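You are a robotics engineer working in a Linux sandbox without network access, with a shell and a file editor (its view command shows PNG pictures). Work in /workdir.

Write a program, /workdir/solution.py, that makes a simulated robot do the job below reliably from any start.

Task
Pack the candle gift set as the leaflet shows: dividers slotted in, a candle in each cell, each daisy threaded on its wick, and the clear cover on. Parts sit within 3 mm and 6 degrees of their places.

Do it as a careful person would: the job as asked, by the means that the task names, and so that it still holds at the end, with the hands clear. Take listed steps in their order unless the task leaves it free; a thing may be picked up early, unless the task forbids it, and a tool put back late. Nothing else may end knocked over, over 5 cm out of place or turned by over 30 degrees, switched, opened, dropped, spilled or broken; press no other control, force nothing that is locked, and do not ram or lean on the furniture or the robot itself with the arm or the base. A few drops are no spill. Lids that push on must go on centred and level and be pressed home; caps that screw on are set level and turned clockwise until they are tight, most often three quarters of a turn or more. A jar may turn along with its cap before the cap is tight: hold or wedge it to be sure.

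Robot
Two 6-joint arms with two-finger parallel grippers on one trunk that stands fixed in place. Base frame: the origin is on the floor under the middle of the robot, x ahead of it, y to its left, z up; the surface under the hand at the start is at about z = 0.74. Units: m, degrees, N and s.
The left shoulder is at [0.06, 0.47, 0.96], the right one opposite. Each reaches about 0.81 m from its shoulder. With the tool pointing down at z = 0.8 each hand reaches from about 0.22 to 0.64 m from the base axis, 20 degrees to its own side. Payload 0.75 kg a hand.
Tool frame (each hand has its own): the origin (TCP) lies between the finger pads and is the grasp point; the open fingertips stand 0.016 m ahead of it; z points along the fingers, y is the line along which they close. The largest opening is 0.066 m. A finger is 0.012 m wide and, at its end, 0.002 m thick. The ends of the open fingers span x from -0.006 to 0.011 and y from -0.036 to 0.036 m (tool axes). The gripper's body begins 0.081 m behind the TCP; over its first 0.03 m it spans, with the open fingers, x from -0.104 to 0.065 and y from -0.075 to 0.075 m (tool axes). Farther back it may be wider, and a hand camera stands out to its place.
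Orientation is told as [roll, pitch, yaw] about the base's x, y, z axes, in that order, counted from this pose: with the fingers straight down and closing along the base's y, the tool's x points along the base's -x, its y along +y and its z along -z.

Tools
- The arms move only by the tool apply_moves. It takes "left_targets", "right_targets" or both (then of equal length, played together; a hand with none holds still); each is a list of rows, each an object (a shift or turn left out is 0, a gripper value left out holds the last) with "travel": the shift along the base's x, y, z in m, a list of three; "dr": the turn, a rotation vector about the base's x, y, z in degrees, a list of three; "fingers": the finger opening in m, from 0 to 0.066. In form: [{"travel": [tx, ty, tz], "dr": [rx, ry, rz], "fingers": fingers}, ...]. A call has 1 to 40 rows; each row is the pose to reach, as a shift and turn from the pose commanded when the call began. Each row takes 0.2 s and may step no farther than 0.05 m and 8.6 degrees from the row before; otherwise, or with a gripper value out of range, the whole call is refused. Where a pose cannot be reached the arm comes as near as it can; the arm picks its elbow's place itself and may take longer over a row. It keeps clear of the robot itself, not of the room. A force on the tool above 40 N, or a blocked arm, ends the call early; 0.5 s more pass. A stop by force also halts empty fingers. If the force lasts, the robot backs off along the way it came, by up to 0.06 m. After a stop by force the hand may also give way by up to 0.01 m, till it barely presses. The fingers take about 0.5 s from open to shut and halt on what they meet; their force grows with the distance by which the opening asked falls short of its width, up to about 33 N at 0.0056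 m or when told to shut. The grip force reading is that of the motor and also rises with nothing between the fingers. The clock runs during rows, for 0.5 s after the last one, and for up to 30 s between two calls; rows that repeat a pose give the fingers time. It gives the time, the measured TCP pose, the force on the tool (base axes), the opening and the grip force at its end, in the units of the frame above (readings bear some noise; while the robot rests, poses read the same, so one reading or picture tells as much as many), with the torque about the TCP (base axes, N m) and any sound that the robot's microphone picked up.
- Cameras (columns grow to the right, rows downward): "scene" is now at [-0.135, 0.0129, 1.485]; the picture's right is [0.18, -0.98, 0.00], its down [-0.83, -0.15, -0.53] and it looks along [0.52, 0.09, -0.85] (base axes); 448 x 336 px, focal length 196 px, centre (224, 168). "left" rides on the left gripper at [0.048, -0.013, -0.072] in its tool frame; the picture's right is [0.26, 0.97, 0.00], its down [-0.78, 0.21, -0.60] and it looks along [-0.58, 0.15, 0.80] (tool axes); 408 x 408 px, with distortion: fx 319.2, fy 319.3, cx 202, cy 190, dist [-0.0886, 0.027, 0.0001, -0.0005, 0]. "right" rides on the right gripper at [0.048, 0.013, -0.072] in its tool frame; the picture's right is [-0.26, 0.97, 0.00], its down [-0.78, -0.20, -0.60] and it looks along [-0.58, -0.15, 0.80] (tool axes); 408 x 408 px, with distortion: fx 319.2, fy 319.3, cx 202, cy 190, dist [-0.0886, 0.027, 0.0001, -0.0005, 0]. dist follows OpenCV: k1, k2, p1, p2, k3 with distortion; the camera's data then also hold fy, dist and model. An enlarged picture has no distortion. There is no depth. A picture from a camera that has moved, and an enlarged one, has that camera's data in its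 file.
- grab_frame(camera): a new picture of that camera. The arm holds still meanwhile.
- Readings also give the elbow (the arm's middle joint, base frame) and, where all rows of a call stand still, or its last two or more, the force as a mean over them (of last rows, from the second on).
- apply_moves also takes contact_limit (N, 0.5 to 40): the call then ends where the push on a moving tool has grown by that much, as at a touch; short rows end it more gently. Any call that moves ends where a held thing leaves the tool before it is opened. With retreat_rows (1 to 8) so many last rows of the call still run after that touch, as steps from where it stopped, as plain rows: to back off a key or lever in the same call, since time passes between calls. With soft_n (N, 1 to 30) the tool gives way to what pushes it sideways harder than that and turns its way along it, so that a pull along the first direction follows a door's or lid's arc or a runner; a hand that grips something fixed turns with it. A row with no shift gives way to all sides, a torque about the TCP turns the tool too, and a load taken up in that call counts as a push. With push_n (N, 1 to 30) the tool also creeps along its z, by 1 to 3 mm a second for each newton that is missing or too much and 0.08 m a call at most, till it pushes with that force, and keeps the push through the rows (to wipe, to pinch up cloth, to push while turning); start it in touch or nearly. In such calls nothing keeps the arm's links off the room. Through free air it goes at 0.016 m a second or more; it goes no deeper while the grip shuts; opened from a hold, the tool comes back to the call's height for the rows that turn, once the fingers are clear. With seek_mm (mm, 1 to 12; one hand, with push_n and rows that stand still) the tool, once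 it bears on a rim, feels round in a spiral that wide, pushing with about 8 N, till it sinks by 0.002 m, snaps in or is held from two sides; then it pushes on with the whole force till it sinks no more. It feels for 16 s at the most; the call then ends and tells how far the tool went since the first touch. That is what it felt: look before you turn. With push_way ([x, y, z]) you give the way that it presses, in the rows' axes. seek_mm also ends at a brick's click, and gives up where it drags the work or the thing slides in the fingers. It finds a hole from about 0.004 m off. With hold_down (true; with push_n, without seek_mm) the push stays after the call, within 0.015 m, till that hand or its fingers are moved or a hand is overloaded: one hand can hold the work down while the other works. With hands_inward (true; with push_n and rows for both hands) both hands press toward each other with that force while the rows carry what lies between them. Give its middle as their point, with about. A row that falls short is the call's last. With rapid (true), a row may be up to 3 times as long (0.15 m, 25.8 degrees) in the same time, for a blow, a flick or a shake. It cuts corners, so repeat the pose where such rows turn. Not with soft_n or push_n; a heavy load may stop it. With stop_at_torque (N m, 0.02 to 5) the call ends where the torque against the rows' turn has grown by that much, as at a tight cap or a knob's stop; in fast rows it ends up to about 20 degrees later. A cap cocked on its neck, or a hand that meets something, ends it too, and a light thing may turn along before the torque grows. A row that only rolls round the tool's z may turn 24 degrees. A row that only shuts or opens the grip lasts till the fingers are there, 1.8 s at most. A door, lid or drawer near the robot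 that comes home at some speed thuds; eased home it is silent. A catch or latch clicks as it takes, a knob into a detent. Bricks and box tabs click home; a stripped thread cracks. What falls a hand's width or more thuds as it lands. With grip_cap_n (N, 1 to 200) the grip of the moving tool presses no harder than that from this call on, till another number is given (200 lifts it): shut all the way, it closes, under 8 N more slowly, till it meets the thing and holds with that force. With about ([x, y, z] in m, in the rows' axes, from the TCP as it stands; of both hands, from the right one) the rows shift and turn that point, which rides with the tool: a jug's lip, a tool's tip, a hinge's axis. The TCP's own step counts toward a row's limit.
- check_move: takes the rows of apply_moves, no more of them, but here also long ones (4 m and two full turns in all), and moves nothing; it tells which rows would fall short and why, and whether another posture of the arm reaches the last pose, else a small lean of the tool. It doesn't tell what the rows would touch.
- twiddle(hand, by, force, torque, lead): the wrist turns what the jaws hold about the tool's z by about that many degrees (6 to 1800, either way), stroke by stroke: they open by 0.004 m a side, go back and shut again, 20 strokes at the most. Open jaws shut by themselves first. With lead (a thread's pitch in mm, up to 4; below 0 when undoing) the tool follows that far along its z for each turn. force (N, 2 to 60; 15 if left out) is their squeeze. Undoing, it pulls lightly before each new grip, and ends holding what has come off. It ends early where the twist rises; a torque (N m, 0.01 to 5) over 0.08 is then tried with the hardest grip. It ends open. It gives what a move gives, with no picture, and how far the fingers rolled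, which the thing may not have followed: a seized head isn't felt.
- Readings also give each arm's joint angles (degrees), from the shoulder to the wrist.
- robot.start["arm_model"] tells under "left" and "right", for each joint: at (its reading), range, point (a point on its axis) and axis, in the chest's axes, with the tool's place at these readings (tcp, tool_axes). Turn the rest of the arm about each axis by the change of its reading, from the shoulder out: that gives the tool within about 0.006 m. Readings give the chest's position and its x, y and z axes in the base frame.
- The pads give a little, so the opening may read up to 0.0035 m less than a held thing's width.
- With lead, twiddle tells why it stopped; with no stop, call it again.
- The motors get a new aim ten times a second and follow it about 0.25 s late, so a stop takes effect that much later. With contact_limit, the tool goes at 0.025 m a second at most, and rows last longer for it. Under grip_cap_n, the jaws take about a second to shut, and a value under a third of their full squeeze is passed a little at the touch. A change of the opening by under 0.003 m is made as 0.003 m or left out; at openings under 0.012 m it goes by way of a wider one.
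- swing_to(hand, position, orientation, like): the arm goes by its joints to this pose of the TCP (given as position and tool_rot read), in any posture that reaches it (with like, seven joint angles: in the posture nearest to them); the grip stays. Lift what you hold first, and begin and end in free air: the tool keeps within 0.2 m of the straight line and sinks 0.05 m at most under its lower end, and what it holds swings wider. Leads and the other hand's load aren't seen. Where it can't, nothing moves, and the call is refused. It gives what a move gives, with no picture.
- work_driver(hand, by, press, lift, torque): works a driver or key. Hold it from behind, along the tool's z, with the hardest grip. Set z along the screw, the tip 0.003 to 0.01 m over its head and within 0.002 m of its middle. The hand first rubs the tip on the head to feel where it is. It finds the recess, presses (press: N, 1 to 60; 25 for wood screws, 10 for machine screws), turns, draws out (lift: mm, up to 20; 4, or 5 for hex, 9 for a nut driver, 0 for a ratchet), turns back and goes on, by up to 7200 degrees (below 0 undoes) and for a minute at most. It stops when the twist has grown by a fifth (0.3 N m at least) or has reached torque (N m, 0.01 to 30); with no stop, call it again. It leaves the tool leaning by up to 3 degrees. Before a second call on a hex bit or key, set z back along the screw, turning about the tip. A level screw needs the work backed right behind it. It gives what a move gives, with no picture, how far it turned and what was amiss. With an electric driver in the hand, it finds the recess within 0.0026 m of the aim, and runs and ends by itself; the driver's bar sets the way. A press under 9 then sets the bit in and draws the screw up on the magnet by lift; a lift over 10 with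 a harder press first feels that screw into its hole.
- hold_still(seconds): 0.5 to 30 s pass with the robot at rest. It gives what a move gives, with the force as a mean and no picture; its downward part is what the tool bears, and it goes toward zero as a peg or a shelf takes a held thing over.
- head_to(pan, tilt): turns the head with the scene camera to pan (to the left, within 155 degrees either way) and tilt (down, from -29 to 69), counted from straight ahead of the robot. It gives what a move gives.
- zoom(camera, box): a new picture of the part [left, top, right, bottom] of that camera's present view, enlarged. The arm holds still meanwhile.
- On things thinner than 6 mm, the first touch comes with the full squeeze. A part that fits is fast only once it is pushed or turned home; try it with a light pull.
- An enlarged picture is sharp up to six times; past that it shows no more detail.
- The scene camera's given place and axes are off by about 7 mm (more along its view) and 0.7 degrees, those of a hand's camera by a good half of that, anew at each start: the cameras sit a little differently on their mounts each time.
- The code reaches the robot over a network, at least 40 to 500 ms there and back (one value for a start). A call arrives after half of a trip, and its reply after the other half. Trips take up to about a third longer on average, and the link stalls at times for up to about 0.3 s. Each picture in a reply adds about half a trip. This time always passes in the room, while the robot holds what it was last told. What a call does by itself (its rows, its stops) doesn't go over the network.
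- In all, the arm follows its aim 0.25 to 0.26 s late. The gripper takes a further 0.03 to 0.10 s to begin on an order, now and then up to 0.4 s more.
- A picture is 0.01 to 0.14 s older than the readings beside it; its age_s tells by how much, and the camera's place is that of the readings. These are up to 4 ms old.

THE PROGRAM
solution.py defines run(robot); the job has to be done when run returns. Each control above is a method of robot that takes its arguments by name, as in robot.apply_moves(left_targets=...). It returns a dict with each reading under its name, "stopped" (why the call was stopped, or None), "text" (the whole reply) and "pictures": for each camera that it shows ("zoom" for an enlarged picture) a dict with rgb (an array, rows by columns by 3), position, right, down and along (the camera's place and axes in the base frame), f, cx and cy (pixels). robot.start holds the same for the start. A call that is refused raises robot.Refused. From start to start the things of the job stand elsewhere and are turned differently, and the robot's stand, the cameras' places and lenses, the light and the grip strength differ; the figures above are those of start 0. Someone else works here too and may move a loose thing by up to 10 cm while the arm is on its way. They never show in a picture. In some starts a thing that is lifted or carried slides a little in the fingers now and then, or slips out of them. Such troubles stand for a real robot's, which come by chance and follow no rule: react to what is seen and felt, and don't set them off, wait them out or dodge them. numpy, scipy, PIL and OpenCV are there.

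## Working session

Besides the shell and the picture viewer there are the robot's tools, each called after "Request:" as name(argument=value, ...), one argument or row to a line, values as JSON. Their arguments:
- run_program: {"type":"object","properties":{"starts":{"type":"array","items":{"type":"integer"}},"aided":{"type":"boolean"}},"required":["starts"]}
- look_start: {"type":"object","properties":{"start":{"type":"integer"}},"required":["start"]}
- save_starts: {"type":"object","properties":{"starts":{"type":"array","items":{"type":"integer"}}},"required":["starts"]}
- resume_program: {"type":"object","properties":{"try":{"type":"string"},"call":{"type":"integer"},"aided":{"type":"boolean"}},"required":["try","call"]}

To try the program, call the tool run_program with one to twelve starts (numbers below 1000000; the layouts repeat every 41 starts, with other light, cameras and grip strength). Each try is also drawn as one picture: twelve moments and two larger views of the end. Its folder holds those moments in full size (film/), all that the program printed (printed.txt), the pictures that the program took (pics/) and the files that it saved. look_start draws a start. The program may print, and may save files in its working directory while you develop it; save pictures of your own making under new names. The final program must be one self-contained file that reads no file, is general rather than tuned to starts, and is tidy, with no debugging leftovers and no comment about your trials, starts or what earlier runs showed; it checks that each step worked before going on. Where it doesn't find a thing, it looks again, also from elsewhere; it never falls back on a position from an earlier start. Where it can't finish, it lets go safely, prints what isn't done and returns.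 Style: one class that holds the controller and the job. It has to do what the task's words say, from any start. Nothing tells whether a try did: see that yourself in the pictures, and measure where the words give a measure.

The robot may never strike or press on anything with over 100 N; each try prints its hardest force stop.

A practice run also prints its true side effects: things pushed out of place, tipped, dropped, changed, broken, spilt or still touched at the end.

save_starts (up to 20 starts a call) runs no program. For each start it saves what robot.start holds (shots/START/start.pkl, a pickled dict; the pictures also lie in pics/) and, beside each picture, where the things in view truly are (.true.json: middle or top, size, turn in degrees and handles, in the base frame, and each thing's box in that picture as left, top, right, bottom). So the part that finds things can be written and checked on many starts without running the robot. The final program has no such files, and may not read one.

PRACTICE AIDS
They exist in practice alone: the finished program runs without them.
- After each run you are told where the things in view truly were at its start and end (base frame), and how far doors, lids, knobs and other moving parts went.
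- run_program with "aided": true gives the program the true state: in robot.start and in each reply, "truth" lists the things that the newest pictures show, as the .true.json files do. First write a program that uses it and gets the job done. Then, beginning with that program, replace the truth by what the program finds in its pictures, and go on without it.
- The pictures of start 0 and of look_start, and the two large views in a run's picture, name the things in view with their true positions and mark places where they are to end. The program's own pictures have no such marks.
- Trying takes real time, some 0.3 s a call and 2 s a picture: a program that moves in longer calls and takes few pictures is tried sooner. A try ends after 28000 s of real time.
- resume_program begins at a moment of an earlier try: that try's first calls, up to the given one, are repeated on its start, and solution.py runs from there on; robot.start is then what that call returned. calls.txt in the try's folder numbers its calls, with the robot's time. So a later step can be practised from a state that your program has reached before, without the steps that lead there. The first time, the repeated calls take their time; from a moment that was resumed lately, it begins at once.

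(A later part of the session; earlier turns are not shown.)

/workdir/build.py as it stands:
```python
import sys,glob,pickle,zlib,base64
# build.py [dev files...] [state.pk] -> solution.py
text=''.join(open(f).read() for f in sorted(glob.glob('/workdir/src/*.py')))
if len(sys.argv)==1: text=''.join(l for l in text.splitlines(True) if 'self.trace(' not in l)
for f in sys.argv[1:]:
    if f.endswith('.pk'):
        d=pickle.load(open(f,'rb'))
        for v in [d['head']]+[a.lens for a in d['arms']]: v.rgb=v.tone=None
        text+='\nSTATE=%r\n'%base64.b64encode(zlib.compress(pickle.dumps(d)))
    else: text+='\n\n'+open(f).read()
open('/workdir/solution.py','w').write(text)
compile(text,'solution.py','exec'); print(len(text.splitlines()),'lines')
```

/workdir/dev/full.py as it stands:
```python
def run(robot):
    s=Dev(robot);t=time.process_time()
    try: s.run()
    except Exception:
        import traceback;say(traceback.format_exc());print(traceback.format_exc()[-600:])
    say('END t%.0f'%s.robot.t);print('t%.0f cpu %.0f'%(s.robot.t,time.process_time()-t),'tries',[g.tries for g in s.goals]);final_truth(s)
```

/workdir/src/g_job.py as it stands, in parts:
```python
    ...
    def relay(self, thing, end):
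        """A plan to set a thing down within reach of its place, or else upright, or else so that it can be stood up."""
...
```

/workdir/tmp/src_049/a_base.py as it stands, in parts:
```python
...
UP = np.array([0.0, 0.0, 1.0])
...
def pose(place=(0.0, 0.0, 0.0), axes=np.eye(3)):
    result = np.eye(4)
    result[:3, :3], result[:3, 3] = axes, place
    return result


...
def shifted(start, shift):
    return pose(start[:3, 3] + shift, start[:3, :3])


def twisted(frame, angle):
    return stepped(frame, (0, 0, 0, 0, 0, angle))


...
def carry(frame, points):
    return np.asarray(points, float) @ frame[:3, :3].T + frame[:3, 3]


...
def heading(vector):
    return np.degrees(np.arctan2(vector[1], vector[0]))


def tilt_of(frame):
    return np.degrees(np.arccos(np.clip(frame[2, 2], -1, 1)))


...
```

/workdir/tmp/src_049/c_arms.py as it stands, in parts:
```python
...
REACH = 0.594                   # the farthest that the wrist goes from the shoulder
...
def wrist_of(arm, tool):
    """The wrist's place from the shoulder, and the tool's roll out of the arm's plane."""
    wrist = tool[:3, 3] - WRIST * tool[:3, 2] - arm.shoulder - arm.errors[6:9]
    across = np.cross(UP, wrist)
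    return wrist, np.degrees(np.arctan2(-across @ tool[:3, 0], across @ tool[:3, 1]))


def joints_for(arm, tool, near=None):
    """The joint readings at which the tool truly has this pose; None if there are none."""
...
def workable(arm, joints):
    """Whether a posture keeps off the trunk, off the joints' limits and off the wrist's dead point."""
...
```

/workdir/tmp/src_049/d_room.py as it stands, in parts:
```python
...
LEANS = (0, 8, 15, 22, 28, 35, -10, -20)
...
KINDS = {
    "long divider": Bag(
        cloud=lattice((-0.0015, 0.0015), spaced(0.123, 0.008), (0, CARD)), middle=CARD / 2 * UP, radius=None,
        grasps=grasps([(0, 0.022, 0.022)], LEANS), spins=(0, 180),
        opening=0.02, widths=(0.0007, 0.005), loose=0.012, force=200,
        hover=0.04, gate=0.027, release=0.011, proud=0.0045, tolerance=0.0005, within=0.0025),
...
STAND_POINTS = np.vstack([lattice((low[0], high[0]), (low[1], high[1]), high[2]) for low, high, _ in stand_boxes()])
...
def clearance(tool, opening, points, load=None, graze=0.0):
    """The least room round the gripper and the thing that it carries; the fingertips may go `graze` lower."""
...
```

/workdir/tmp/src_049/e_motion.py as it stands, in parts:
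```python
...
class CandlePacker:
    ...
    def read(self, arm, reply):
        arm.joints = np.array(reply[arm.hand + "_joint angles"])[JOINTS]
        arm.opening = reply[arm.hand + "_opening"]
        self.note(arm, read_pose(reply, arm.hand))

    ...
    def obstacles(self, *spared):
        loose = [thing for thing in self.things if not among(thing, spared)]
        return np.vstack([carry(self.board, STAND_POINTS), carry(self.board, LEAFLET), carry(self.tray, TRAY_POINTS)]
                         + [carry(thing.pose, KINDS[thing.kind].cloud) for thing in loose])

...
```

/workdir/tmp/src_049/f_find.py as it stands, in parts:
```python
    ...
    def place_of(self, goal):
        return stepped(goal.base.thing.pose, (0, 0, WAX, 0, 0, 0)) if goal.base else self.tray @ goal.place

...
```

Request:
run_program(
  starts=[20,21,22,23,24,25],
  aided=false,
)

```text
start 20: the program ran to its end; ended at 715 s after 490 calls; force stops 0; side effects: none; picture: runs/049_start20/film.png
truly, at the start (base frame, m): long divider middle [0.406, 0.23, 0.766], turned -90.0 degrees; short divider middle [0.365, 0.385, 0.766], turned -90.0 degrees; short divider middle [0.365, 0.23, 0.766], turned -90.0 degrees; short divider middle [0.365, 0.075, 0.766], turned -90.0 degrees; ivory tulip candle middle [0.543, 0.025, 0.783], turned 28.0 degrees; ivory tulip candle middle [0.595, -0.083, 0.783], turned -91.0 degrees; teal wax daisy middle [0.564, 0.4, 0.753], turned -44.0 degrees; ivory tulip candle middle [0.587, -0.155, 0.783], turned 108.0 degrees; pink wax daisy middle [0.309, 0.206, 0.753], turned 138.0 degrees; lilac tulip candle middle [0.403, -0.14, 0.783], turned -3.0 degrees; lilac tulip candle middle [0.457, -0.036, 0.783], turned 171.0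 degrees; ivory tulip candle middle [0.5, -0.126, 0.783], turned -90.0 degrees; pink wax daisy middle [0.33, 0.311, 0.753], turned 142.0 degrees; ivory tulip candle middle [0.419, 0.056, 0.783], turned 95.0 degrees; teal wax daisy middle [0.318, 0.14, 0.753], turned -90.0 degrees; ivory tulip candle middle [0.36, -0.037, 0.783], turned -66.0 degrees
truly, at the end (base frame, m): long divider middle [0.513, 0.23, 0.771], turned -90.0 degrees; short divider middle [0.514, 0.23, 0.771], turned 0.0 degrees; short divider middle [0.513, 0.168, 0.771], turned 0.0 degrees; short divider middle [0.513, 0.292, 0.771], turned 0.0 degrees; ivory tulip candle middle [0.545, 0.199, 0.788], turned 30.0 degrees; orange wax daisy middle [0.544, 0.322, 0.807], turned 84.0 degrees; ivory tulip candle middle [0.544, 0.261, 0.788], turned -60.0 degrees; teal wax daisy middle [0.543, 0.261, 0.807], turned -61.0 degrees; ivory tulip candle middle [0.545, 0.322, 0.788], turned 165.0 degrees; pink wax daisy middle [0.544, 0.199, 0.807], turned 154.0 degrees; lilac tulip candle middle [0.482, 0.323, 0.788], turned 14.0 degrees; lilac tulip candle middle [0.545, 0.136, 0.788], turned 180.0 degrees; ivory tulip candle middle [0.482, 0.26, 0.788], turned -61.0 degrees; pink wax daisy middle [0.482, 0.261, 0.807], turned 155.0 degrees; ivory tulip candle middle [0.482, 0.137, 0.788], turned 104.0 degrees; teal wax daisy middle [0.481, 0.2, 0.807], turned -90.0 degrees
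The gift set is packed.

start 21: the program ran to its end; ended at 703 s after 472 calls; force stops 0; side effects: none; picture: runs/049_start21/film.png
truly, at the start (base frame, m): long divider middle [0.406, 0.18, 0.766], turned -90.0 degrees; short divider middle [0.365, 0.335, 0.766], turned -90.0 degrees; short divider middle [0.365, 0.18, 0.766], turned -90.0 degrees; short divider middle [0.365, 0.025, 0.766], turned -90.0 degrees; ivory tulip candle middle [0.65, -0.069, 0.759], turned -68.0 degrees; orange wax daisy middle [0.555, 0.382, 0.753], turned 123.0 degrees; ivory tulip candle middle [0.498, 0.013, 0.783], turned 0.0 degrees; teal wax daisy middle [0.299, 0.384, 0.753], turned -51.0 degrees; ivory tulip candle middle [0.584, -0.033, 0.783], turned -162.0 degrees; pink wax daisy middle [0.317, 0.243, 0.753], turned 149.0 degrees; lilac tulip candle middle [0.344, -0.088, 0.783], turned 91.0 degrees; lilac tulip candle middle [0.507, -0.11, 0.783], turned 44.0 degrees; ivory tulip candle middle [0.41, -0.26, 0.759], turned 162.0 degrees; pink wax daisy middle [0.436, 0.416, 0.753], turned 23.0 degrees; ivory tulip candle middle [0.41, -0.002, 0.783], turned 113.0 degrees; teal wax daisy middle [0.322, -0.029, 0.753], turned -151.0 degrees
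truly, at the end (base frame, m): long divider middle [0.513, 0.18, 0.771], turned -90.0 degrees; short divider middle [0.513, 0.18, 0.771], turned 0.0 degrees; short divider middle [0.513, 0.118, 0.771], turned 0.0 degrees; short divider middle [0.513, 0.242, 0.771], turned 0.0 degrees; ivory tulip candle middle [0.65, -0.069, 0.759], turned -68.0 degrees; ivory tulip candle middle [0.544, 0.148, 0.788], turned -14.0 degrees; teal wax daisy middle [0.299, 0.384, 0.753], turned -51.0 degrees; ivory tulip candle middle [0.483, 0.212, 0.788], turned -165.0 degrees; pink wax daisy middle [0.317, 0.243, 0.753], turned 149.0 degrees; lilac tulip candle middle [0.482, 0.274, 0.788], turned 106.0 degrees; lilac tulip candle middle [0.545, 0.087, 0.788], turned 79.0 degrees; ivory tulip candle middle [0.544, 0.211, 0.788], turned 30.0 degrees; pink wax daisy middle [0.436, 0.416, 0.753], turned 23.0 degrees; ivory tulip candle middle [0.482, 0.149, 0.788], turned 120.0 degrees; teal wax daisy middle [0.322, -0.029, 0.753], turned -151.0 degrees; ivory tulip candle middle [0.543, 0.274, 0.788], turned 0.0 degrees
Stopped: a candle could not be brought to its place
Not packed: ivory candle, orange daisy, pink daisy, teal daisy, teal daisy, pink daisy, orange daisy, ribbon cover

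start 22: the program ran to its end; ended at 916 s after 655 calls; force stops 0; side effects: none; picture: runs/049_start22/film.png
truly, at the start (base frame, m): long divider middle [0.406, 0.23, 0.766], turned -90.0 degrees; short divider middle [0.365, 0.385, 0.766], turned -90.0 degrees; short divider middle [0.365, 0.23, 0.766], turned -90.0 degrees; short divider middle [0.365, 0.075, 0.766], turned -90.0 degrees; ivory tulip candle middle [0.578, 0.03, 0.783], turned -90.0 degrees; orange wax daisy middle [0.333, 0.424, 0.753], turned -112.0 degrees; ivory tulip candle middle [0.572, -0.086, 0.783], turned -178.0 degrees; teal wax daisy middle [0.333, 0.265, 0.753], turned 87.0 degrees; ivory tulip candle middle [0.43, -0.139, 0.783], turned -178.0 degrees; lilac tulip candle middle [0.5, -0.042, 0.783], turned 19.0 degrees; lilac tulip candle middle [0.503, -0.209, 0.758], turned -42.0 degrees; ivory tulip candle middle [0.426, -0.035, 0.783], turned 179.0 degrees; pink wax daisy middle [0.319, 0.047, 0.753], turned 1.0 degrees; ivory tulip candle middle [0.319, 0.187, 0.783], turned -58.0 degrees; teal wax daisy middle [0.35, -0.05, 0.753], turned 19.0 degrees; ivory tulip candle middle [0.359, -0.108, 0.783], turned 106.0 degrees
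truly, at the end (base frame, m): long divider middle [0.515, 0.229, 0.771], turned -90.0 degrees; short divider middle [0.515, 0.291, 0.771], turned 0.0 degrees; short divider middle [0.514, 0.167, 0.771], turned 0.0 degrees; short divider middle [0.515, 0.23, 0.771], turned 0.0 degrees; ivory tulip candle middle [0.485, 0.137, 0.788], turned -90.0 degrees; orange wax daisy middle [0.545, 0.321, 0.807], turned -140.0 degrees; ivory tulip candle middle [0.545, 0.26, 0.788], turned -135.0 degrees; teal wax daisy middle [0.485, 0.198, 0.807], turned 72.0 degrees; ivory tulip candle middle [0.545, 0.322, 0.788], turned 122.0 degrees; pink wax daisy middle [0.546, 0.199, 0.807], turned 129.0 degrees; lilac tulip candle middle [0.545, 0.137, 0.788], turned 136.0 degrees; lilac tulip candle middle [0.484, 0.323, 0.788], turned 119.0 degrees; ivory tulip candle middle [0.484, 0.198, 0.788], turned -166.0 degrees; pink wax daisy middle [0.483, 0.26, 0.807], turned 28.0 degrees; ivory tulip candle middle [0.547, 0.199, 0.788], turned -61.0 degrees; teal wax daisy middle [0.545, 0.261, 0.807], turned 49.0 degrees
The gift set is packed.

start 23: the program ran to its end; ended at 702 s after 496 calls; force stops 0; side effects: none; picture: runs/049_start23/film.png
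truly, at the start (base frame, m): long divider middle [0.356, 0.23, 0.766], turned -90.0 degrees; short divider middle [0.315, 0.385, 0.766], turned -90.0 degrees; short divider middle [0.315, 0.23, 0.766], turned -90.0 degrees; short divider middle [0.315, 0.075, 0.766], turned -90.0 degrees; ivory tulip candle middle [0.528, 0.03, 0.783], turned -90.0 degrees; orange wax daisy middle [0.364, 0.438, 0.753], turned 56.0 degrees; ivory tulip candle middle [0.546, -0.052, 0.783], turned -77.0 degrees; teal wax daisy middle [0.496, 0.421, 0.753], turned -98.0 degrees; ivory tulip candle middle [0.365, -0.076, 0.783], turned 131.0 degrees; pink wax daisy middle [0.265, 0.155, 0.753], turned -144.0 degrees; lilac tulip candle middle [0.262, -0.001, 0.783], turned -60.0 degrees; lilac tulip candle middle [0.444, -0.132, 0.783], turned -102.0 degrees; ivory tulip candle middle [0.297, -0.111, 0.783], turned -101.0 degrees; pink wax daisy middle [0.36, 0.072, 0.753], turned 136.0 degrees; ivory tulip candle middle [0.451, 0.016, 0.783], turned 53.0 degrees; teal wax daisy middle [0.265, 0.326, 0.753], turned -108.0 degrees
truly, at the end (base frame, m): long divider middle [0.463, 0.229, 0.771], turned -90.0 degrees; short divider middle [0.463, 0.23, 0.771], turned 0.0 degrees; short divider middle [0.463, 0.167, 0.771], turned 0.0 degrees; short divider middle [0.464, 0.291, 0.771], turned 0.0 degrees; ivory tulip candle middle [0.433, 0.197, 0.788], turned -90.0 degrees; orange wax daisy middle [0.495, 0.322, 0.807], turned -49.0 degrees; ivory tulip candle middle [0.433, 0.259, 0.788], turned -91.0 degrees; teal wax daisy middle [0.493, 0.261, 0.807], turned -129.0 degrees; ivory tulip candle middle [0.494, 0.322, 0.788], turned 150.0 degrees; pink wax daisy middle [0.432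, 0.259, 0.807], turned -114.0 degrees; lilac tulip candle middle [0.494, 0.136, 0.788], turned -75.0 degrees; lilac tulip candle middle [0.433, 0.323, 0.788], turned -105.0 degrees; ivory tulip candle middle [0.432, 0.138, 0.788], turned 15.0 degrees; pink wax daisy middle [0.494, 0.198, 0.807], turned 152.0 degrees; ivory tulip candle middle [0.494, 0.198, 0.788], turned 60.0 degrees; teal wax daisy middle [0.433, 0.198, 0.807], turned -108.0 degrees
The gift set is packed.

start 24: the program ran to its end; ended at 1009 s after 742 calls; force stops 0; side effects: none; picture: runs/049_start24/film.png
truly, at the start (base frame, m): long divider middle [0.456, 0.13, 0.766], turned -90.0 degrees; short divider middle [0.415, 0.285, 0.766], turned -90.0 degrees; short divider middle [0.415, 0.13, 0.766], turned -90.0 degrees; short divider middle [0.415, -0.025, 0.766], turned -90.0 degrees; ivory tulip candle middle [0.386, -0.199, 0.783], turned 169.0 degrees; orange wax daisy middle [0.368, 0.28, 0.753], turned -90.0 degrees; ivory tulip candle middle [0.628, -0.075, 0.783], turned 54.0 degrees; ivory tulip candle middle [0.572, -0.231, 0.783], turned -109.0 degrees; pink wax daisy middle [0.345, 0.111, 0.753], turned 39.0 degrees; lilac tulip candle middle [0.554, -0.051, 0.783], turned -7.0 degrees; lilac tulip candle middle [0.654, -0.153, 0.783], turned -116.0 degrees; ivory tulip candle middle [0.354, -0.119, 0.783], turned -150.0 degrees; pink wax daisy middle [0.339, 0.217, 0.751], turned 86.0 degrees; ivory tulip candle middle [0.644, -0.23, 0.783], turned 132.0 degrees; teal wax daisy middle [0.354, 0.026, 0.753], turned 53.0 degrees; ivory tulip candle middle [0.45, -0.219, 0.783], turned 101.0 degrees
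truly, at the end (base frame, m): long divider middle [0.564, 0.13, 0.771], turned 90.0 degrees; short divider middle [0.563, 0.192, 0.771], turned 0.0 degrees; short divider middle [0.564, 0.068, 0.771], turned 0.0 degrees; short divider middle [0.564, 0.13, 0.771], turned 0.0 degrees; ivory tulip candle middle [0.533, 0.162, 0.788], turned -166.0 degrees; orange wax daisy middle [0.593, 0.224, 0.807], turned -87.0 degrees; ivory tulip candle middle [0.534, 0.037, 0.788], turned 75.0 degrees; teal wax daisy middle [0.595, 0.162, 0.807], turned -111.0 degrees; ivory tulip candle middle [0.595, 0.162, 0.788], turned -76.0 degrees; pink wax daisy middle [0.594, 0.1, 0.807], turned 52.0 degrees; lilac tulip candle middle [0.533, 0.222, 0.788], turned 15.0 degrees; lilac tulip candle middle [0.594, 0.036, 0.788], turned -32.0 degrees; ivory tulip candle middle [0.594, 0.099, 0.788], turned -134.0 degrees; pink wax daisy middle [0.533, 0.161, 0.807], turned -133.0 degrees; ivory tulip candle middle [0.593, 0.223, 0.788], turned 165.0 degrees; teal wax daisy middle [0.533, 0.099, 0.807], turned 69.0 degrees
The gift set is packed.

start 25: the program ran to its end; ended at 835 s after 594 calls; force stops 0; side effects: none; picture: runs/049_start25/film.png
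truly, at the start (base frame, m): long divider middle [0.406, 0.18, 0.766], turned -90.0 degrees; short divider middle [0.365, 0.335, 0.766], turned -90.0 degrees; short divider middle [0.365, 0.18, 0.766], turned -90.0 degrees; short divider middle [0.365, 0.025, 0.766], turned -90.0 degrees; ivory tulip candle middle [0.359, -0.103, 0.783], turned -156.0 degrees; orange wax daisy middle [0.405, 0.394, 0.753], turned -71.0 degrees; ivory tulip candle middle [0.599, -0.117, 0.783], turned 11.0 degrees; teal wax daisy middle [0.304, 0.312, 0.753], turned 125.0 degrees; ivory tulip candle middle [0.584, -0.21, 0.783], turned -33.0 degrees; pink wax daisy middle [0.517, 0.376, 0.753], turned 57.0 degrees; lilac tulip candle middle [0.507, -0.031, 0.783], turned 106.0 degrees; lilac tulip candle middle [0.302, 0.008, 0.783], turned 13.0 degrees; ivory tulip candle middle [0.508, -0.219, 0.783], turned 17.0 degrees; pink wax daisy middle [0.304, 0.419, 0.753], turned -179.0 degrees; ivory tulip candle middle [0.438, -0.088, 0.783], turned 171.0 degrees; teal wax daisy middle [0.313, 0.125, 0.753], turned 176.0 degrees
truly, at the end (base frame, m): long divider middle [0.513, 0.18, 0.771], turned -90.0 degrees; short divider middle [0.514, 0.18, 0.771], turned 0.0 degrees; short divider middle [0.513, 0.118, 0.771], turned 0.0 degrees; short divider middle [0.514, 0.242, 0.771], turned 0.0 degrees; ivory tulip candle middle [0.481, 0.149, 0.788], turned -135.0 degrees; orange wax daisy middle [0.546, 0.273, 0.807], turned -101.0 degrees; ivory tulip candle middle [0.483, 0.211, 0.788], turned 45.0 degrees; teal wax daisy middle [0.544, 0.211, 0.807], turned 140.0 degrees; ivory tulip candle middle [0.545, 0.273, 0.788], turned 1.0 degrees; pink wax daisy middle [0.543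, 0.148, 0.807], turned 32.0 degrees; lilac tulip candle middle [0.483, 0.272, 0.788], turned 102.0 degrees; lilac tulip candle middle [0.543, 0.086, 0.788], turned 30.0 degrees; ivory tulip candle middle [0.544, 0.211, 0.788], turned 60.0 degrees; pink wax daisy middle [0.483, 0.21, 0.807], turned 151.0 degrees; ivory tulip candle middle [0.544, 0.148, 0.788], turned -161.0 degrees; teal wax daisy middle [0.481, 0.149, 0.807], turned -169.0 degrees
The gift set is packed.
```

View /workdir/runs/049_start21/film.png

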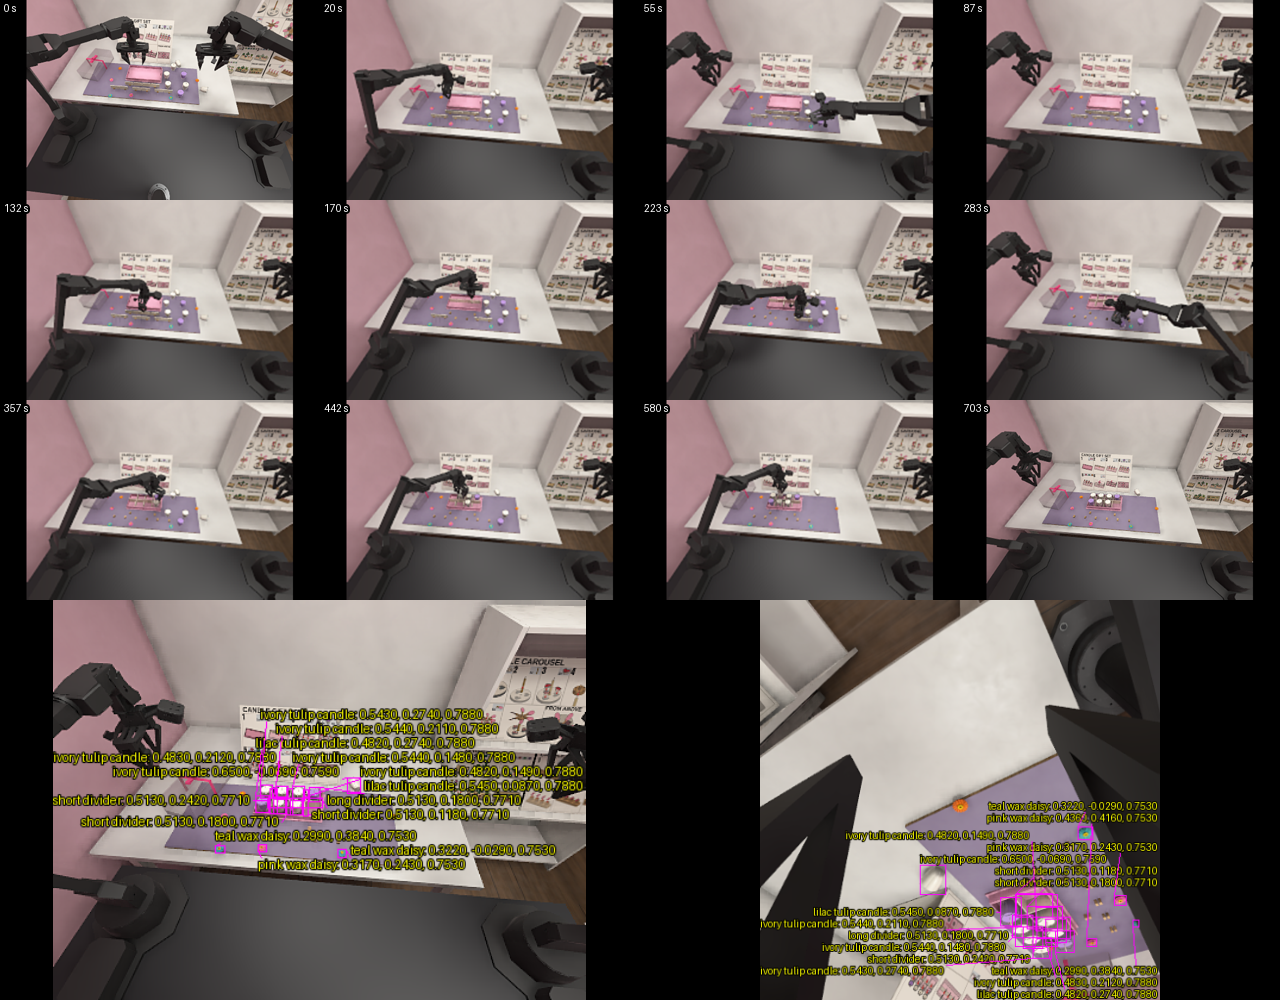

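```bash
cd /workdir && cp solution.py tmp/plain_049.py && tail -90 runs/049_start21/calls.txt | awk '{printf "%s:%s:%s ",$1,$2,$4} END{print ""}'; ls runs/049_start21/pics | grep png | tail -40 | tr '\n' ' '; cat show.py; cat lg.py
```

```text
383:603.7:apply_moves 384:604.6:swing_to 385:604.8:zoom 386:605.5:zoom 387:605.8:zoom 388:606.0:zoom 389:609.5:zoom 390:609.8:zoom 391:610.1:zoom 392:610.4:zoom 393:610.6:zoom 394:610.9:zoom 395:611.2:zoom 396:611.5:zoom 397:612.4:zoom 398:612.7:zoom 399:613.0:zoom 400:613.2:zoom 401:613.5:zoom 402:613.8:zoom 403:614.1:zoom 404:614.4:zoom 405:629.0:zoom 406:629.8:zoom 407:630.0:zoom 408:630.3:zoom 409:633.8:zoom 410:634.0:zoom 411:634.3:zoom 412:634.6:zoom 413:634.9:zoom 414:635.1:zoom 415:635.4:zoom 416:635.7:zoom 417:644.2:zoom 418:645.0:zoom 419:645.3:zoom 420:645.5:zoom 421:648.9:zoom 422:649.1:zoom 423:649.4:zoom 424:649.7:zoom 425:650.0:zoom 426:650.2:zoom 427:650.5:zoom 428:650.8:zoom 429:659.1:zoom 430:659.9:zoom 431:660.2:zoom 432:660.5:zoom 433:663.9:zoom 434:664.1:zoom 435:664.4:zoom 436:664.7:zoom 437:665.0:zoom 438:665.2:zoom 439:665.5:zoom 440:665.8:zoom 441:666.7:zoom 442:666.9:zoom 443:667.2:zoom 444:667.5:zoom 445:667.8:zoom 446:668.0:zoom 447:668.3:zoom 448:668.6:zoom 449:682.5:zoom 450:683.2:zoom 451:683.5:zoom 452:683.8:zoom 453:687.0:zoom 454:687.3:zoom 455:687.5:zoom 456:687.8:zoom 457:688.1:zoom 458:688.4:zoom 459:688.6:zoom 460:688.9:zoom 461:697.0:zoom 462:697.7:zoom 463:698.0:zoom 464:698.2:zoom 465:701.4:zoom 466:701.6:zoom 467:701.9:zoom 468:702.2:zoom 469:702.5:zoom 470:702.7:zoom 471:703.0:zoom 472:703.3:zoom 
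477_zoom.png 478_zoom.png 479_zoom.png 480_zoom.png 481_zoom.png 482_zoom.png 483_zoom.png 484_zoom.png 485_zoom.png 486_zoom.png 487_zoom.png 488_zoom.png 489_zoom.png 490_zoom.png 491_zoom.png 492_zoom.png 493_zoom.png 495_zoom.png 496_zoom.png 497_zoom.png 498_zoom.png 499_zoom.png 500_zoom.png 501_zoom.png 502_zoom.png 503_zoom.png 504_zoom.png 505_zoom.png 506_zoom.png 507_zoom.png 508_zoom.png 509_zoom.png 510_zoom.png 511_zoom.png 512_zoom.png 513_zoom.png 514_zoom.png 515_zoom.png 516_zoom.png 517_zoom.png import sys,glob,cv2,numpy as np,pickle,re
# show.py run [patterns...]  (fNNN overlays or vNNN raw views)
run=sorted(glob.glob(f'/workdir/runs/{sys.argv[1]}*'))[0];ims=[];lab=[];cols=4;sz=None
for p in sorted(sys.argv[2:],key=lambda p:'=' not in p):
    if p.startswith('cols='): cols=int(p[5:]);continue
    if p.startswith('size='): sz=int(p[5:]);continue
    for f in sorted(glob.glob(f'{run}/{p}*')):
        if f.endswith('.pkl'):
            im=np.asarray(pickle.load(open(f,'rb'))['picture']['rgb'])[...,::-1];im=im[::-1,::-1] if len(im)==408 else im
        else: im=cv2.imread(f)
        if sz: im=cv2.resize(im,None,fx=sz/im.shape[1],fy=sz/im.shape[1],interpolation=cv2.INTER_AREA if sz<im.shape[1] else cv2.INTER_CUBIC)
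        ims.append(im);lab.append(f.split('/')[-1][:-4])
h=max(i.shape[0] for i in ims);w=max(i.shape[1] for i in ims);M=np.zeros((h*((len(ims)+cols-1)//cols),w*min(cols,len(ims)),3),np.uint8)
for k,i in enumerate(ims):
    y,x=k//cols*h,k%cols*w;M[y:y+i.shape[0],x:x+i.shape[1]]=i;cv2.putText(M,lab[k],(x+2,y+12),0,.42,(0,255,255),1,cv2.LINE_AA)
cv2.imwrite('/workdir/tmp/a.png',M)
import sys,re,glob
# lg.py RUN from_call [to_call] : the log without misses and survey tries
run=sorted(glob.glob(f'/workdir/runs/{sys.argv[1]}*'))[0];a=int(sys.argv[2]);b=int(sys.argv[3]) if len(sys.argv)>3 and sys.argv[3].isdigit() else 9999
brief='b' in sys.argv[3:];c=0;skip=False;lastscene=True
for l in open(run+'/log.txt'):
    m=re.match(r'--- c(\d+)',l)
    if m: c=int(m[1])
    if not a<=c<=b or (' miss ' in l and 'm' not in sys.argv[3:]): continue
    if l.startswith('  watch') and 'w' not in sys.argv[3:]: continue
    if l.startswith('  try'): skip=True;continue
    if skip and 'locate' in l: skip=False;continue
    if brief and not re.search('---|plan|FAILED|STOP|LOST|confirm|inspect|Stopped|Error',l): continue
    l=re.sub(r'\s+',' ',l.strip()).replace('[ ','[').replace(' ]',']')
    if 'STOP' in l: l=l.split(';')[0]
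    print(l[:330],end=' ' if brief and not re.search('FAILED|confirm',l) else '\n')
```

```bash
cd /workdir && python3 build.py dev/base.py dev/full.py
```

```text
1802 lines
```

Request:
run_program(
  starts=[21],
  aided=true,
)

```text
start 21: the program ran to its end; ended at 702 s after 464 calls; force stops 0; side effects: none; picture: runs/050_start21/film.png
truly, at the start (base frame, m): long divider middle [0.406, 0.18, 0.766], turned -90.0 degrees; short divider middle [0.365, 0.335, 0.766], turned -90.0 degrees; short divider middle [0.365, 0.18, 0.766], turned -90.0 degrees; short divider middle [0.365, 0.025, 0.766], turned -90.0 degrees; ivory tulip candle middle [0.65, -0.069, 0.759], turned -68.0 degrees; orange wax daisy middle [0.555, 0.382, 0.753], turned 123.0 degrees; ivory tulip candle middle [0.498, 0.013, 0.783], turned 0.0 degrees; teal wax daisy middle [0.299, 0.384, 0.753], turned -51.0 degrees; ivory tulip candle middle [0.584, -0.033, 0.783], turned -162.0 degrees; pink wax daisy middle [0.317, 0.243, 0.753], turned 149.0 degrees; lilac tulip candle middle [0.344, -0.088, 0.783], turned 91.0 degrees; lilac tulip candle middle [0.507, -0.11, 0.783], turned 44.0 degrees; ivory tulip candle middle [0.41, -0.26, 0.759], turned 162.0 degrees; pink wax daisy middle [0.436, 0.416, 0.753], turned 23.0 degrees; ivory tulip candle middle [0.41, -0.002, 0.783], turned 113.0 degrees; teal wax daisy middle [0.322, -0.029, 0.753], turned -151.0 degrees
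truly, at the end (base frame, m): long divider middle [0.514, 0.18, 0.771], turned -90.0 degrees; short divider middle [0.514, 0.18, 0.771], turned 0.0 degrees; short divider middle [0.513, 0.118, 0.771], turned 0.0 degrees; short divider middle [0.514, 0.242, 0.771], turned 0.0 degrees; ivory tulip candle middle [0.65, -0.069, 0.759], turned -68.0 degrees; orange wax daisy middle [0.555, 0.382, 0.753], turned 123.0 degrees; ivory tulip candle middle [0.484, 0.088, 0.788], turned -2.0 degrees; teal wax daisy middle [0.299, 0.384, 0.753], turned -51.0 degrees; ivory tulip candle middle [0.545, 0.149, 0.788], turned -180.0 degrees; pink wax daisy middle [0.317, 0.243, 0.753], turned 149.0 degrees; lilac tulip candle middle [0.543, 0.088, 0.788], turned 105.0 degrees; lilac tulip candle middle [0.481, 0.274, 0.788], turned 60.0 degrees; ivory tulip candle middle [0.484, 0.212, 0.788], turned -26.0 degrees; pink wax daisy middle [0.436, 0.416, 0.753], turned 23.0 degrees; ivory tulip candle middle [0.483, 0.149, 0.788], turned 120.0 degrees; teal wax daisy middle [0.322, -0.029, 0.753], turned -151.0 degrees
Stopped: a candle could not be brought to its place
Not packed: ivory candle, orange daisy, pink daisy, teal daisy, teal daisy, pink daisy, orange daisy, ribbon cover
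t592 cpu 205 tries [0, 0, 0, 0, 1, 0, 0, 0, 0, 0, 8, 0, 0, 0, 0, 0, 0, 0, 0]
```

```bash
cd /workdir && python3 lg.py 050_start21 0 b | cut -c1-220; grep surveyed runs/050_start21/log.txt | cut -c1-330; cat an38.py; cat load.py
```

```text
--- c65 t88 plan long divider card left direct [-107. -0. 0.] 0 confirm 0.4 [0.1 -0.4 0.6 0.1 0. 0.1]
--- c92 t152 plan short divider card left direct [-148. 0. 0.] 0 confirm 0.4 [-0.2 0.3 0.6 -0. 0. 0.3]
--- c118 t188 plan short divider card left direct [-148. 155. 0.] 0 confirm 0.5 [0.3 -0.4 0.1 -0.1 0. 0.]
--- c144 t226 plan short divider card left direct [-148. -155. 0.] 0 confirm 0.4 [0.4 -0.2 0.1 -0.1 0. 0.]
--- c184 t271 plan candle lilac right relay [-6. -290. -0.] 0 --- c197 t302 plan candle lilac left direct [-196. -151. 0.] 1 FAILED candle lilac 0
--- c216 t316 plan candle ivory left direct [-15. -167. 0.] 0 confirm 1.0 [0.8 0.7 1.1 -0. -0. -0.]
--- c230 t350 plan candle ivory left direct [71. -213. 0.] 0 confirm 0.2 [0.1 0. 0.5 0.1 0. 0.]
--- c246 t377 plan candle ivory left direct [-103. -182. 0.] 0 confirm 0.4 [-0.1 -0.4 0.5 -0. -0. -0.]
--- c263 t408 plan candle ivory left direct [-101. -303. 0.] 0 confirm 0.9 [-0. 0.9 0.3 0.1 0. -0.]
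--- c277 t433 plan candle ivory right relay [-95. -408. 1.] 77 --- c291 t470 plan candle ivory left direct [-195. -167. 1.] 1 confirm 1.5 [-0.1 -1.5 0.7 -0.1 0. 0.]
--- c308 t501 FAILED candle ivory 0
--- c322 t512 plan candle lilac left direct [-146. -138. 0.] 0 confirm 1.5 [-0.1 1.5 0.7 -0.1 -0. 0.]
--- c341 t553 plan candle lilac left direct [-169. -268. -0.] 0 confirm 1.4 [-0.5 1.3 1.1 -0.1 -0.1 0.]
--- c357 t581 FAILED candle ivory 1
--- c371 t592 FAILED candle ivory 2
--- c391 t592 FAILED candle ivory 3
--- c403 t592 FAILED candle ivory 4
--- c415 t592 FAILED candle ivory 5
--- c435 t592 FAILED candle ivory 6
--- c447 t592 FAILED candle ivory 7
 surveyed t88 sh.ca(-148, -155) sh.ca(-148, 0) sh.ca(-148, 155) lo.ca(-107, 0) co.ri(37, 372) ca.iv(-15, -167) ca.iv(-101, -303) ca.iv(-103, -182) ca.li(-169, -268) ca.iv(71, -213) ca.li(-6, -290) da.te(-214, 204) da.pi(-196, 63) da.pi(-77, 236) da.te(-191, -209) da.or(42, 202) da.or(-20, -395) ca.iv(-95, -408)T77 ca.iv(110, -26
 surveyed t271 da.te(-214, 204) da.pi(-196, 63) da.te(-191, -209) ca.li(-169, -268) ca.iv(-103, -182) ca.iv(-101, -303) ca.iv(-95, -408)T78 da.pi(-77, 236) da.or(-20, -395)T5 ca.iv(-15, -167) ca.li(-6, -290) co.ri(37, 372) da.or(42, 202) ca.iv(71, -213) ca.iv(108, -264)T81 lack 0 0 0
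 surveyed t316 da.te(-214, 204) da.pi(-196, 63) da.te(-191, -209) ca.li(-169, -268) ca.iv(-103, -182) ca.iv(-101, -303) ca.iv(-95, -408)T77 da.pi(-77, 236) da.or(-20, -395)T6 ca.iv(-15, -167) co.ri(37, 372) da.or(42, 202) ca.iv(71, -213) ca.iv(106, -264)T82 ca.li(-146, -138) lack 0 0 0
 surveyed t512 da.te(-214, 204) da.pi(-196, 63) da.te(-190, -209) ca.li(-169, -268) ca.li(-146, -138) da.pi(-77, 237) da.or(-20, -395)T6 co.ri(37, 372) da.or(42, 202) ca.iv(106, -264)T82 lack 0 0 0
 surveyed t592 da.te(-214, 204) da.pi(-196, 63) da.te(-190, -209) da.pi(-77, 237) da.or(-20, -395) co.ri(38, 372) da.or(42, 202) ca.iv(105, -264)T81 lack 0 0 0
 surveyed t592 da.te(-214, 204) da.pi(-196, 63) da.te(-190, -209) da.pi(-76, 237) da.or(-20, -395)T5 co.ri(38, 372) da.or(42, 202) ca.iv(108, -267)T79 lack 0 0 0
 surveyed t592 da.te(-213, 205) da.pi(-195, 63) da.te(-190, -209) da.pi(-76, 237) da.or(-20, -395)T6 co.ri(38, 372) da.or(42, 202) ca.iv(107, -264)T79 lack 0 0 0
 surveyed t592 da.te(-213, 205) da.pi(-195, 63) da.te(-190, -209) da.pi(-76, 237) da.or(-20, -395)T6 co.ri(38, 372) da.or(43, 202) ca.iv(106, -264)T79 lack 0 0 0
 surveyed t592 da.te(-213, 205) da.pi(-195, 63) da.te(-190, -209) da.pi(-76, 237) da.or(-19, -396)T6 co.ri(38, 372) da.or(43, 202) ca.iv(109, -267)T78 lack 0 0 0
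 surveyed t592 da.te(-213, 205) da.pi(-195, 63) da.te(-190, -209) da.pi(-76, 237) da.or(-19, -396)T6 co.ri(38, 372) da.or(43, 202) ca.iv(106, -264)T80 lack 0 0 0
 surveyed t592 da.te(-213, 205) da.pi(-195, 63) da.te(-190, -209) da.pi(-76, 237) da.or(-19, -396)T6 co.ri(38, 373) da.or(43, 202) ca.iv(105, -263)T79 lack 0 0 0
exec(open('load.py').read())
run='runs/043_start101'
class P(CandlePacker):
    def __init__(s,f): s.__dict__.update(pickle.load(open(f,'rb')))
    def trace(s,what,*a):
        if what=='try': print('  try',*a,end=' ')
        if what=='locate': print('%.2f'%a[3].share,a[3].count,grid_of(s.board,a[3].pose[:3,3]),round(tilt_of(a[3].pose)));s.ims.append(draw(a[0],a[1],a[3].pose))
def grid_of(board,p): return (carry(inv(board),p)*1e3).round()
if __name__=='__main__':
    s=P(run+'/state0456.pk');s.ims=[];s.things=[t for t in s.things if tilt_of(t.pose)<30]
    views=[loadview(glob.glob(f'{run}/v{n}_*')[0]) for n in range(193,201)]
    print([v.rgb.shape for v in views])
    s.search_all(views)
    s.things=[t for t in s.things if tilt_of(t.pose)<30];print('no mask')
    s.search(views,*SEARCHES[1])
    t=Bag(kind='candle',colour='ivory',pose=shifted(s.board,(.135,-.269,-.009)))
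    for v in views:
        if off_centre(v,t.pose[:3,3])<.5: s.locate([v],Bag(**vars(t)),.003)
    sheet([cv2.resize(i,None,fx=1.5,fy=1.5) for i in s.ims[-4:]],2)
import glob,pickle,sys,time,json
exec(''.join(open(f).read() for f in sorted(glob.glob('/workdir/src/*.py'))))
np.set_printoptions(precision=2,suppress=True,linewidth=220)
MM=np.array([1e3,1e3,1e3,1,1,1])
def draw(v,model,T,sc=1,flip=True):
    im=cv2.resize(v.rgb,None,fx=sc,fy=sc,interpolation=cv2.INTER_CUBIC)
    im=(im*(0.6+0.4*cv2.resize(v.free,None,fx=sc,fy=sc)[...,None])).astype(np.uint8)
    if model is not None:
      p,px,n,ch=usable_edges(v,model,T)
      if len(p):
        off=edge_offsets(v,px,n,ch,max(2,0.0004/pixel_size(v,T[:3,3])))
        for a,o in zip(px,off):
            a=(a+.5)*sc-.5;cv2.circle(im,(int(a[0]*16),int(a[1]*16)),12,(0,255,0) if abs(o)<max(.7,.00024/pixel_size(v,T[:3,3])) else (255,0,0),-1,cv2.LINE_AA,4)
    return np.ascontiguousarray((im[::-1,::-1] if flip and v.pose[2,1]>0 else im)[...,::-1])
def sheet(ims,cols,f='/workdir/tmp/a.png',labels=None):
    h=max(i.shape[0] for i in ims);w=max(i.shape[1] for i in ims);M=np.zeros((h*((len(ims)+cols-1)//cols),w*min(cols,len(ims)),3),np.uint8)
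    for k,i in enumerate(ims):
        y,x=k//cols*h,k%cols*w;M[y:y+i.shape[0],x:x+i.shape[1]]=i
        if labels: cv2.putText(M,str(labels[k]),(x+2,y+12),0,.42,(0,255,255),1,cv2.LINE_AA)
    cv2.imwrite(f,M)
def loadview(f):
    d=pickle.load(open(f,'rb'));v=make_view(d['picture'],d['pose']);v.free=d['free'].astype(np.float32);v.info=d;return v
```

```bash
cd /workdir && cat > an39.py <<'E'
exec(open('load.py').read())
class P(CandlePacker):
    def __init__(s,f): s.__dict__.update(pickle.load(open(f,'rb')))
    def trace(s,what,*a): pass
def grid_of(board,p): return (carry(inv(board),p)*1e3).round()
if __name__=='__main__':
    s=P('runs/050_start21/state0371.pk')
    t=[t for t in s.things if tilt_of(t.pose)>30][0];print(t.pose,heading(t.pose[:3,2]),s.board[:3,3])
    goal=[g for g in s.goals if not g.thing][0];end=s.place_of(goal)
    kind=KINDS['candle'];arm=s.right
    for name,pts in (('all',s.obstacles(t)),('noleaf',np.vstack([carry(s.board,STAND_POINTS)]))):
      print(name)
      for lean,grasp in zip(LEANS+(45,60,75,90,110),kind.grasps):
        rows=[]
        for spin in kind.spins:
            tool=twisted(t.pose,spin)@grasp
            w,roll=wrist_of(arm,shifted(tool,.045*UP))
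            ok=norm(w)<REACH-.008 and all(workable(arm,joints_for(arm,x)) for x in (tool,shifted(tool,.045*UP)))
            rows.append((ok,clearance(tool,kind.opening,pts,graze=.02),norm(w),spin))
        good=[r for r in rows if r[0]]
        print(lean,len(good),'best room %.1f'%(1e3*max([r[1] for r in good],default=-1)),'min reach %.3f'%min(r[2] for r in rows))
    print(s.relay(t,end))
    LEAFLET=LEAFLET[np.abs(LEAFLET[:,1])<.22];p=s.relay(t,end);print(p and (p.arm.hand,p.merit,tilt_of(p.grasp),tilt_of(p.end)))
E
python3 an39.py; ls runs/050_start21 | grep "^v" | tail -22 | tr '\n' ' '
```

```text
[[-0.34 -0.3   0.89  0.61]
 [ 0.84  0.32  0.43 -0.07]
 [-0.42  0.9   0.14  0.76]
 [ 0.    0.    0.    1.  ]] 25.74418704512396 [0.5  0.19 0.75]
all
0 0 best room -1000.0 min reach 0.938
8 0 best room -1000.0 min reach 0.930
15 0 best room -1000.0 min reach 0.919
22 0 best room -1000.0 min reach 0.906
28 0 best room -1000.0 min reach 0.893
35 0 best room -1000.0 min reach 0.876
-10 0 best room -1000.0 min reach 0.925
-20 0 best room -1000.0 min reach 0.908
45 0 best room -1000.0 min reach 0.849
60 0 best room -1000.0 min reach 0.802
75 0 best room -1000.0 min reach 0.749
90 0 best room -1000.0 min reach 0.693
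110 0 best room -1000.0 min reach 0.620
noleaf
0 0 best room -1000.0 min reach 0.938
8 0 best room -1000.0 min reach 0.930
15 0 best room -1000.0 min reach 0.919
22 0 best room -1000.0 min reach 0.906
28 0 best room -1000.0 min reach 0.893
35 0 best room -1000.0 min reach 0.876
-10 0 best room -1000.0 min reach 0.925
-20 0 best room -1000.0 min reach 0.908
45 0 best room -1000.0 min reach 0.849
60 0 best room -1000.0 min reach 0.802
75 0 best room -1000.0 min reach 0.749
90 0 best room -1000.0 min reach 0.693
110 0 best room -1000.0 min reach 0.620
None
None
v249_scene.pkl v250_scene.pkl v251_scene.pkl v252_scene.pkl v253_scene.pkl v254_scene.pkl v255_scene.pkl v256_left.pkl v257_right.pkl v258_scene.pkl v259_scene.pkl v260_scene.pkl v261_scene.pkl v262_scene.pkl v263_scene.pkl v264_scene.pkl v265_scene.pkl v266_scene.pkl v267_scene.pkl v268_scene.pkl v269_scene.pkl v270_left.pkl 
```

```bash
cd /workdir && python3 - <<'E'
import json,glob,numpy as np,pickle
S=np.array([[.06,.47],[.06,-.47]])
rows=[]
def add(n,T):
    ld=[t for t in T if t['name']=='long divider'][0]['centre'];b=np.array([ld[0]+.107,ld[1]])
    for t in T:
        if 'candle' in t['name'] or 'daisy' in t['name']:
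            d=np.linalg.norm(S-t['centre'][:2],axis=1).min()
            rows.append((round(d,3),n,t['name'].split()[-1],t['centre'],((t['centre'][:2]-b)*1e3).round().tolist(),t['tilt'],b.round(3).tolist()))
for f in sorted(glob.glob('shots/*/pics/000_scene.true.json')):
    d=json.load(open(f));d=d if isinstance(d,list) else d.get('things',d);add(f.split('/')[1],d)
add('21',pickle.load(open(glob.glob('runs/050_start21/v000*')[0],'rb'))['truth'])
rows.sort(reverse=True)
for r in rows[:12]: print(r)
print('tilted')
for r in rows:
    if r[5]>8: print(r)
print(sorted(set(tuple(r[6]) for r in rows)))
E
```

```text
(np.float64(0.713), '21', 'candle', [0.65, -0.069, 0.759], [137.0, -249.0], 80, [0.513, 0.18])
(np.float64(0.702), '5', 'candle', [0.59, -0.01, 0.783], [77.0, -290.0], 0, [0.513, 0.28])
(np.float64(0.686), '4', 'candle', [0.578, -0.02, 0.783], [65.0, -200.0], 0, [0.513, 0.18])
(np.float64(0.686), '18', 'candle', [0.578, -0.02, 0.783], [65.0, -200.0], 0, [0.513, 0.18])
(np.float64(0.686), '13', 'candle', [0.578, -0.02, 0.783], [65.0, -200.0], 0, [0.513, 0.18])
(np.float64(0.682), '21', 'candle', [0.584, -0.033, 0.783], [71.0, -213.0], 0, [0.513, 0.18])
(np.float64(0.668), '5', 'candle', [0.587, 0.059, 0.783], [74.0, -221.0], 0, [0.513, 0.28])
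(np.float64(0.667), '6', 'candle', [0.567, -0.036, 0.783], [54.0, -216.0], 0, [0.513, 0.18])
(np.float64(0.666), '9', 'candle', [0.61, -0.095, 0.783], [97.0, -275.0], 0, [0.513, 0.18])
(np.float64(0.662), '8', 'candle', [0.648, -0.165, 0.759], [135.0, -345.0], 80, [0.513, 0.18])
(np.float64(0.66), '8', 'candle', [0.525, 0.002, 0.783], [12.0, -178.0], 0, [0.513, 0.18])
(np.float64(0.655), '1', 'candle', [0.571, -0.061, 0.783], [58.0, -241.0], 0, [0.513, 0.18])
tilted
(np.float64(0.713), '21', 'candle', [0.65, -0.069, 0.759], [137.0, -249.0], 80, [0.513, 0.18])
(np.float64(0.662), '8', 'candle', [0.648, -0.165, 0.759], [135.0, -345.0], 80, [0.513, 0.18])
(np.float64(0.648), '19', 'candle', [0.651, -0.205, 0.773], [138.0, -285.0], 46, [0.513, 0.08])
(np.float64(0.631), '17', 'candle', [0.649, -0.243, 0.758], [136.0, -323.0], 80, [0.513, 0.08])
(np.float64(0.623), '11', 'candle', [0.663, -0.313, 0.758], [150.0, -393.0], 80, [0.513, 0.08])
(np.float64(0.619), '6', 'candle', [0.638, -0.249, 0.759], [125.0, -429.0], 80, [0.513, 0.18])
(np.float64(0.57), '3', 'candle', [0.609, -0.317, 0.758], [96.0, -447.0], 80, [0.513, 0.13])
(np.float64(0.554), '9', 'candle', [0.575, -0.267, 0.759], [62.0, -447.0], 80, [0.513, 0.18])
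(np.float64(0.545), '15', 'candle', [0.565, -0.264, 0.758], [52.0, -444.0], 80, [0.513, 0.18])
(np.float64(0.486), '17', 'daisy', [0.287, 0.04, 0.751], [-226.0, -40.0], 31, [0.513, 0.08])
(np.float64(0.474), '14', 'candle', [0.484, -0.257, 0.758], [-29.0, -437.0], 80, [0.513, 0.18])
(np.float64(0.466), '17', 'candle', [0.514, -0.367, 0.758], [1.0, -447.0], 80, [0.513, 0.08])
(np.float64(0.43), '7', 'daisy', [0.289, 0.106, 0.752], [-224.0, -24.0], 38, [0.513, 0.13])
(np.float64(0.409), '13', 'candle', [0.414, -0.265, 0.758], [-99.0, -445.0], 80, [0.513, 0.18])
(np.float64(0.408), '21', 'candle', [0.41, -0.26, 0.759], [-103.0, -440.0], 80, [0.513, 0.18])
(np.float64(0.396), '3', 'candle', [0.428, -0.324, 0.759], [-85.0, -454.0], 80, [0.513, 0.13])
(np.float64(0.269), '6', 'daisy', [0.288, 0.327, 0.751], [-225.0, 147.0], 33, [0.513, 0.18])
[(0.463, 0.23), (0.513, 0.08), (0.513, 0.13), (0.513, 0.18), (0.513, 0.28)]
```

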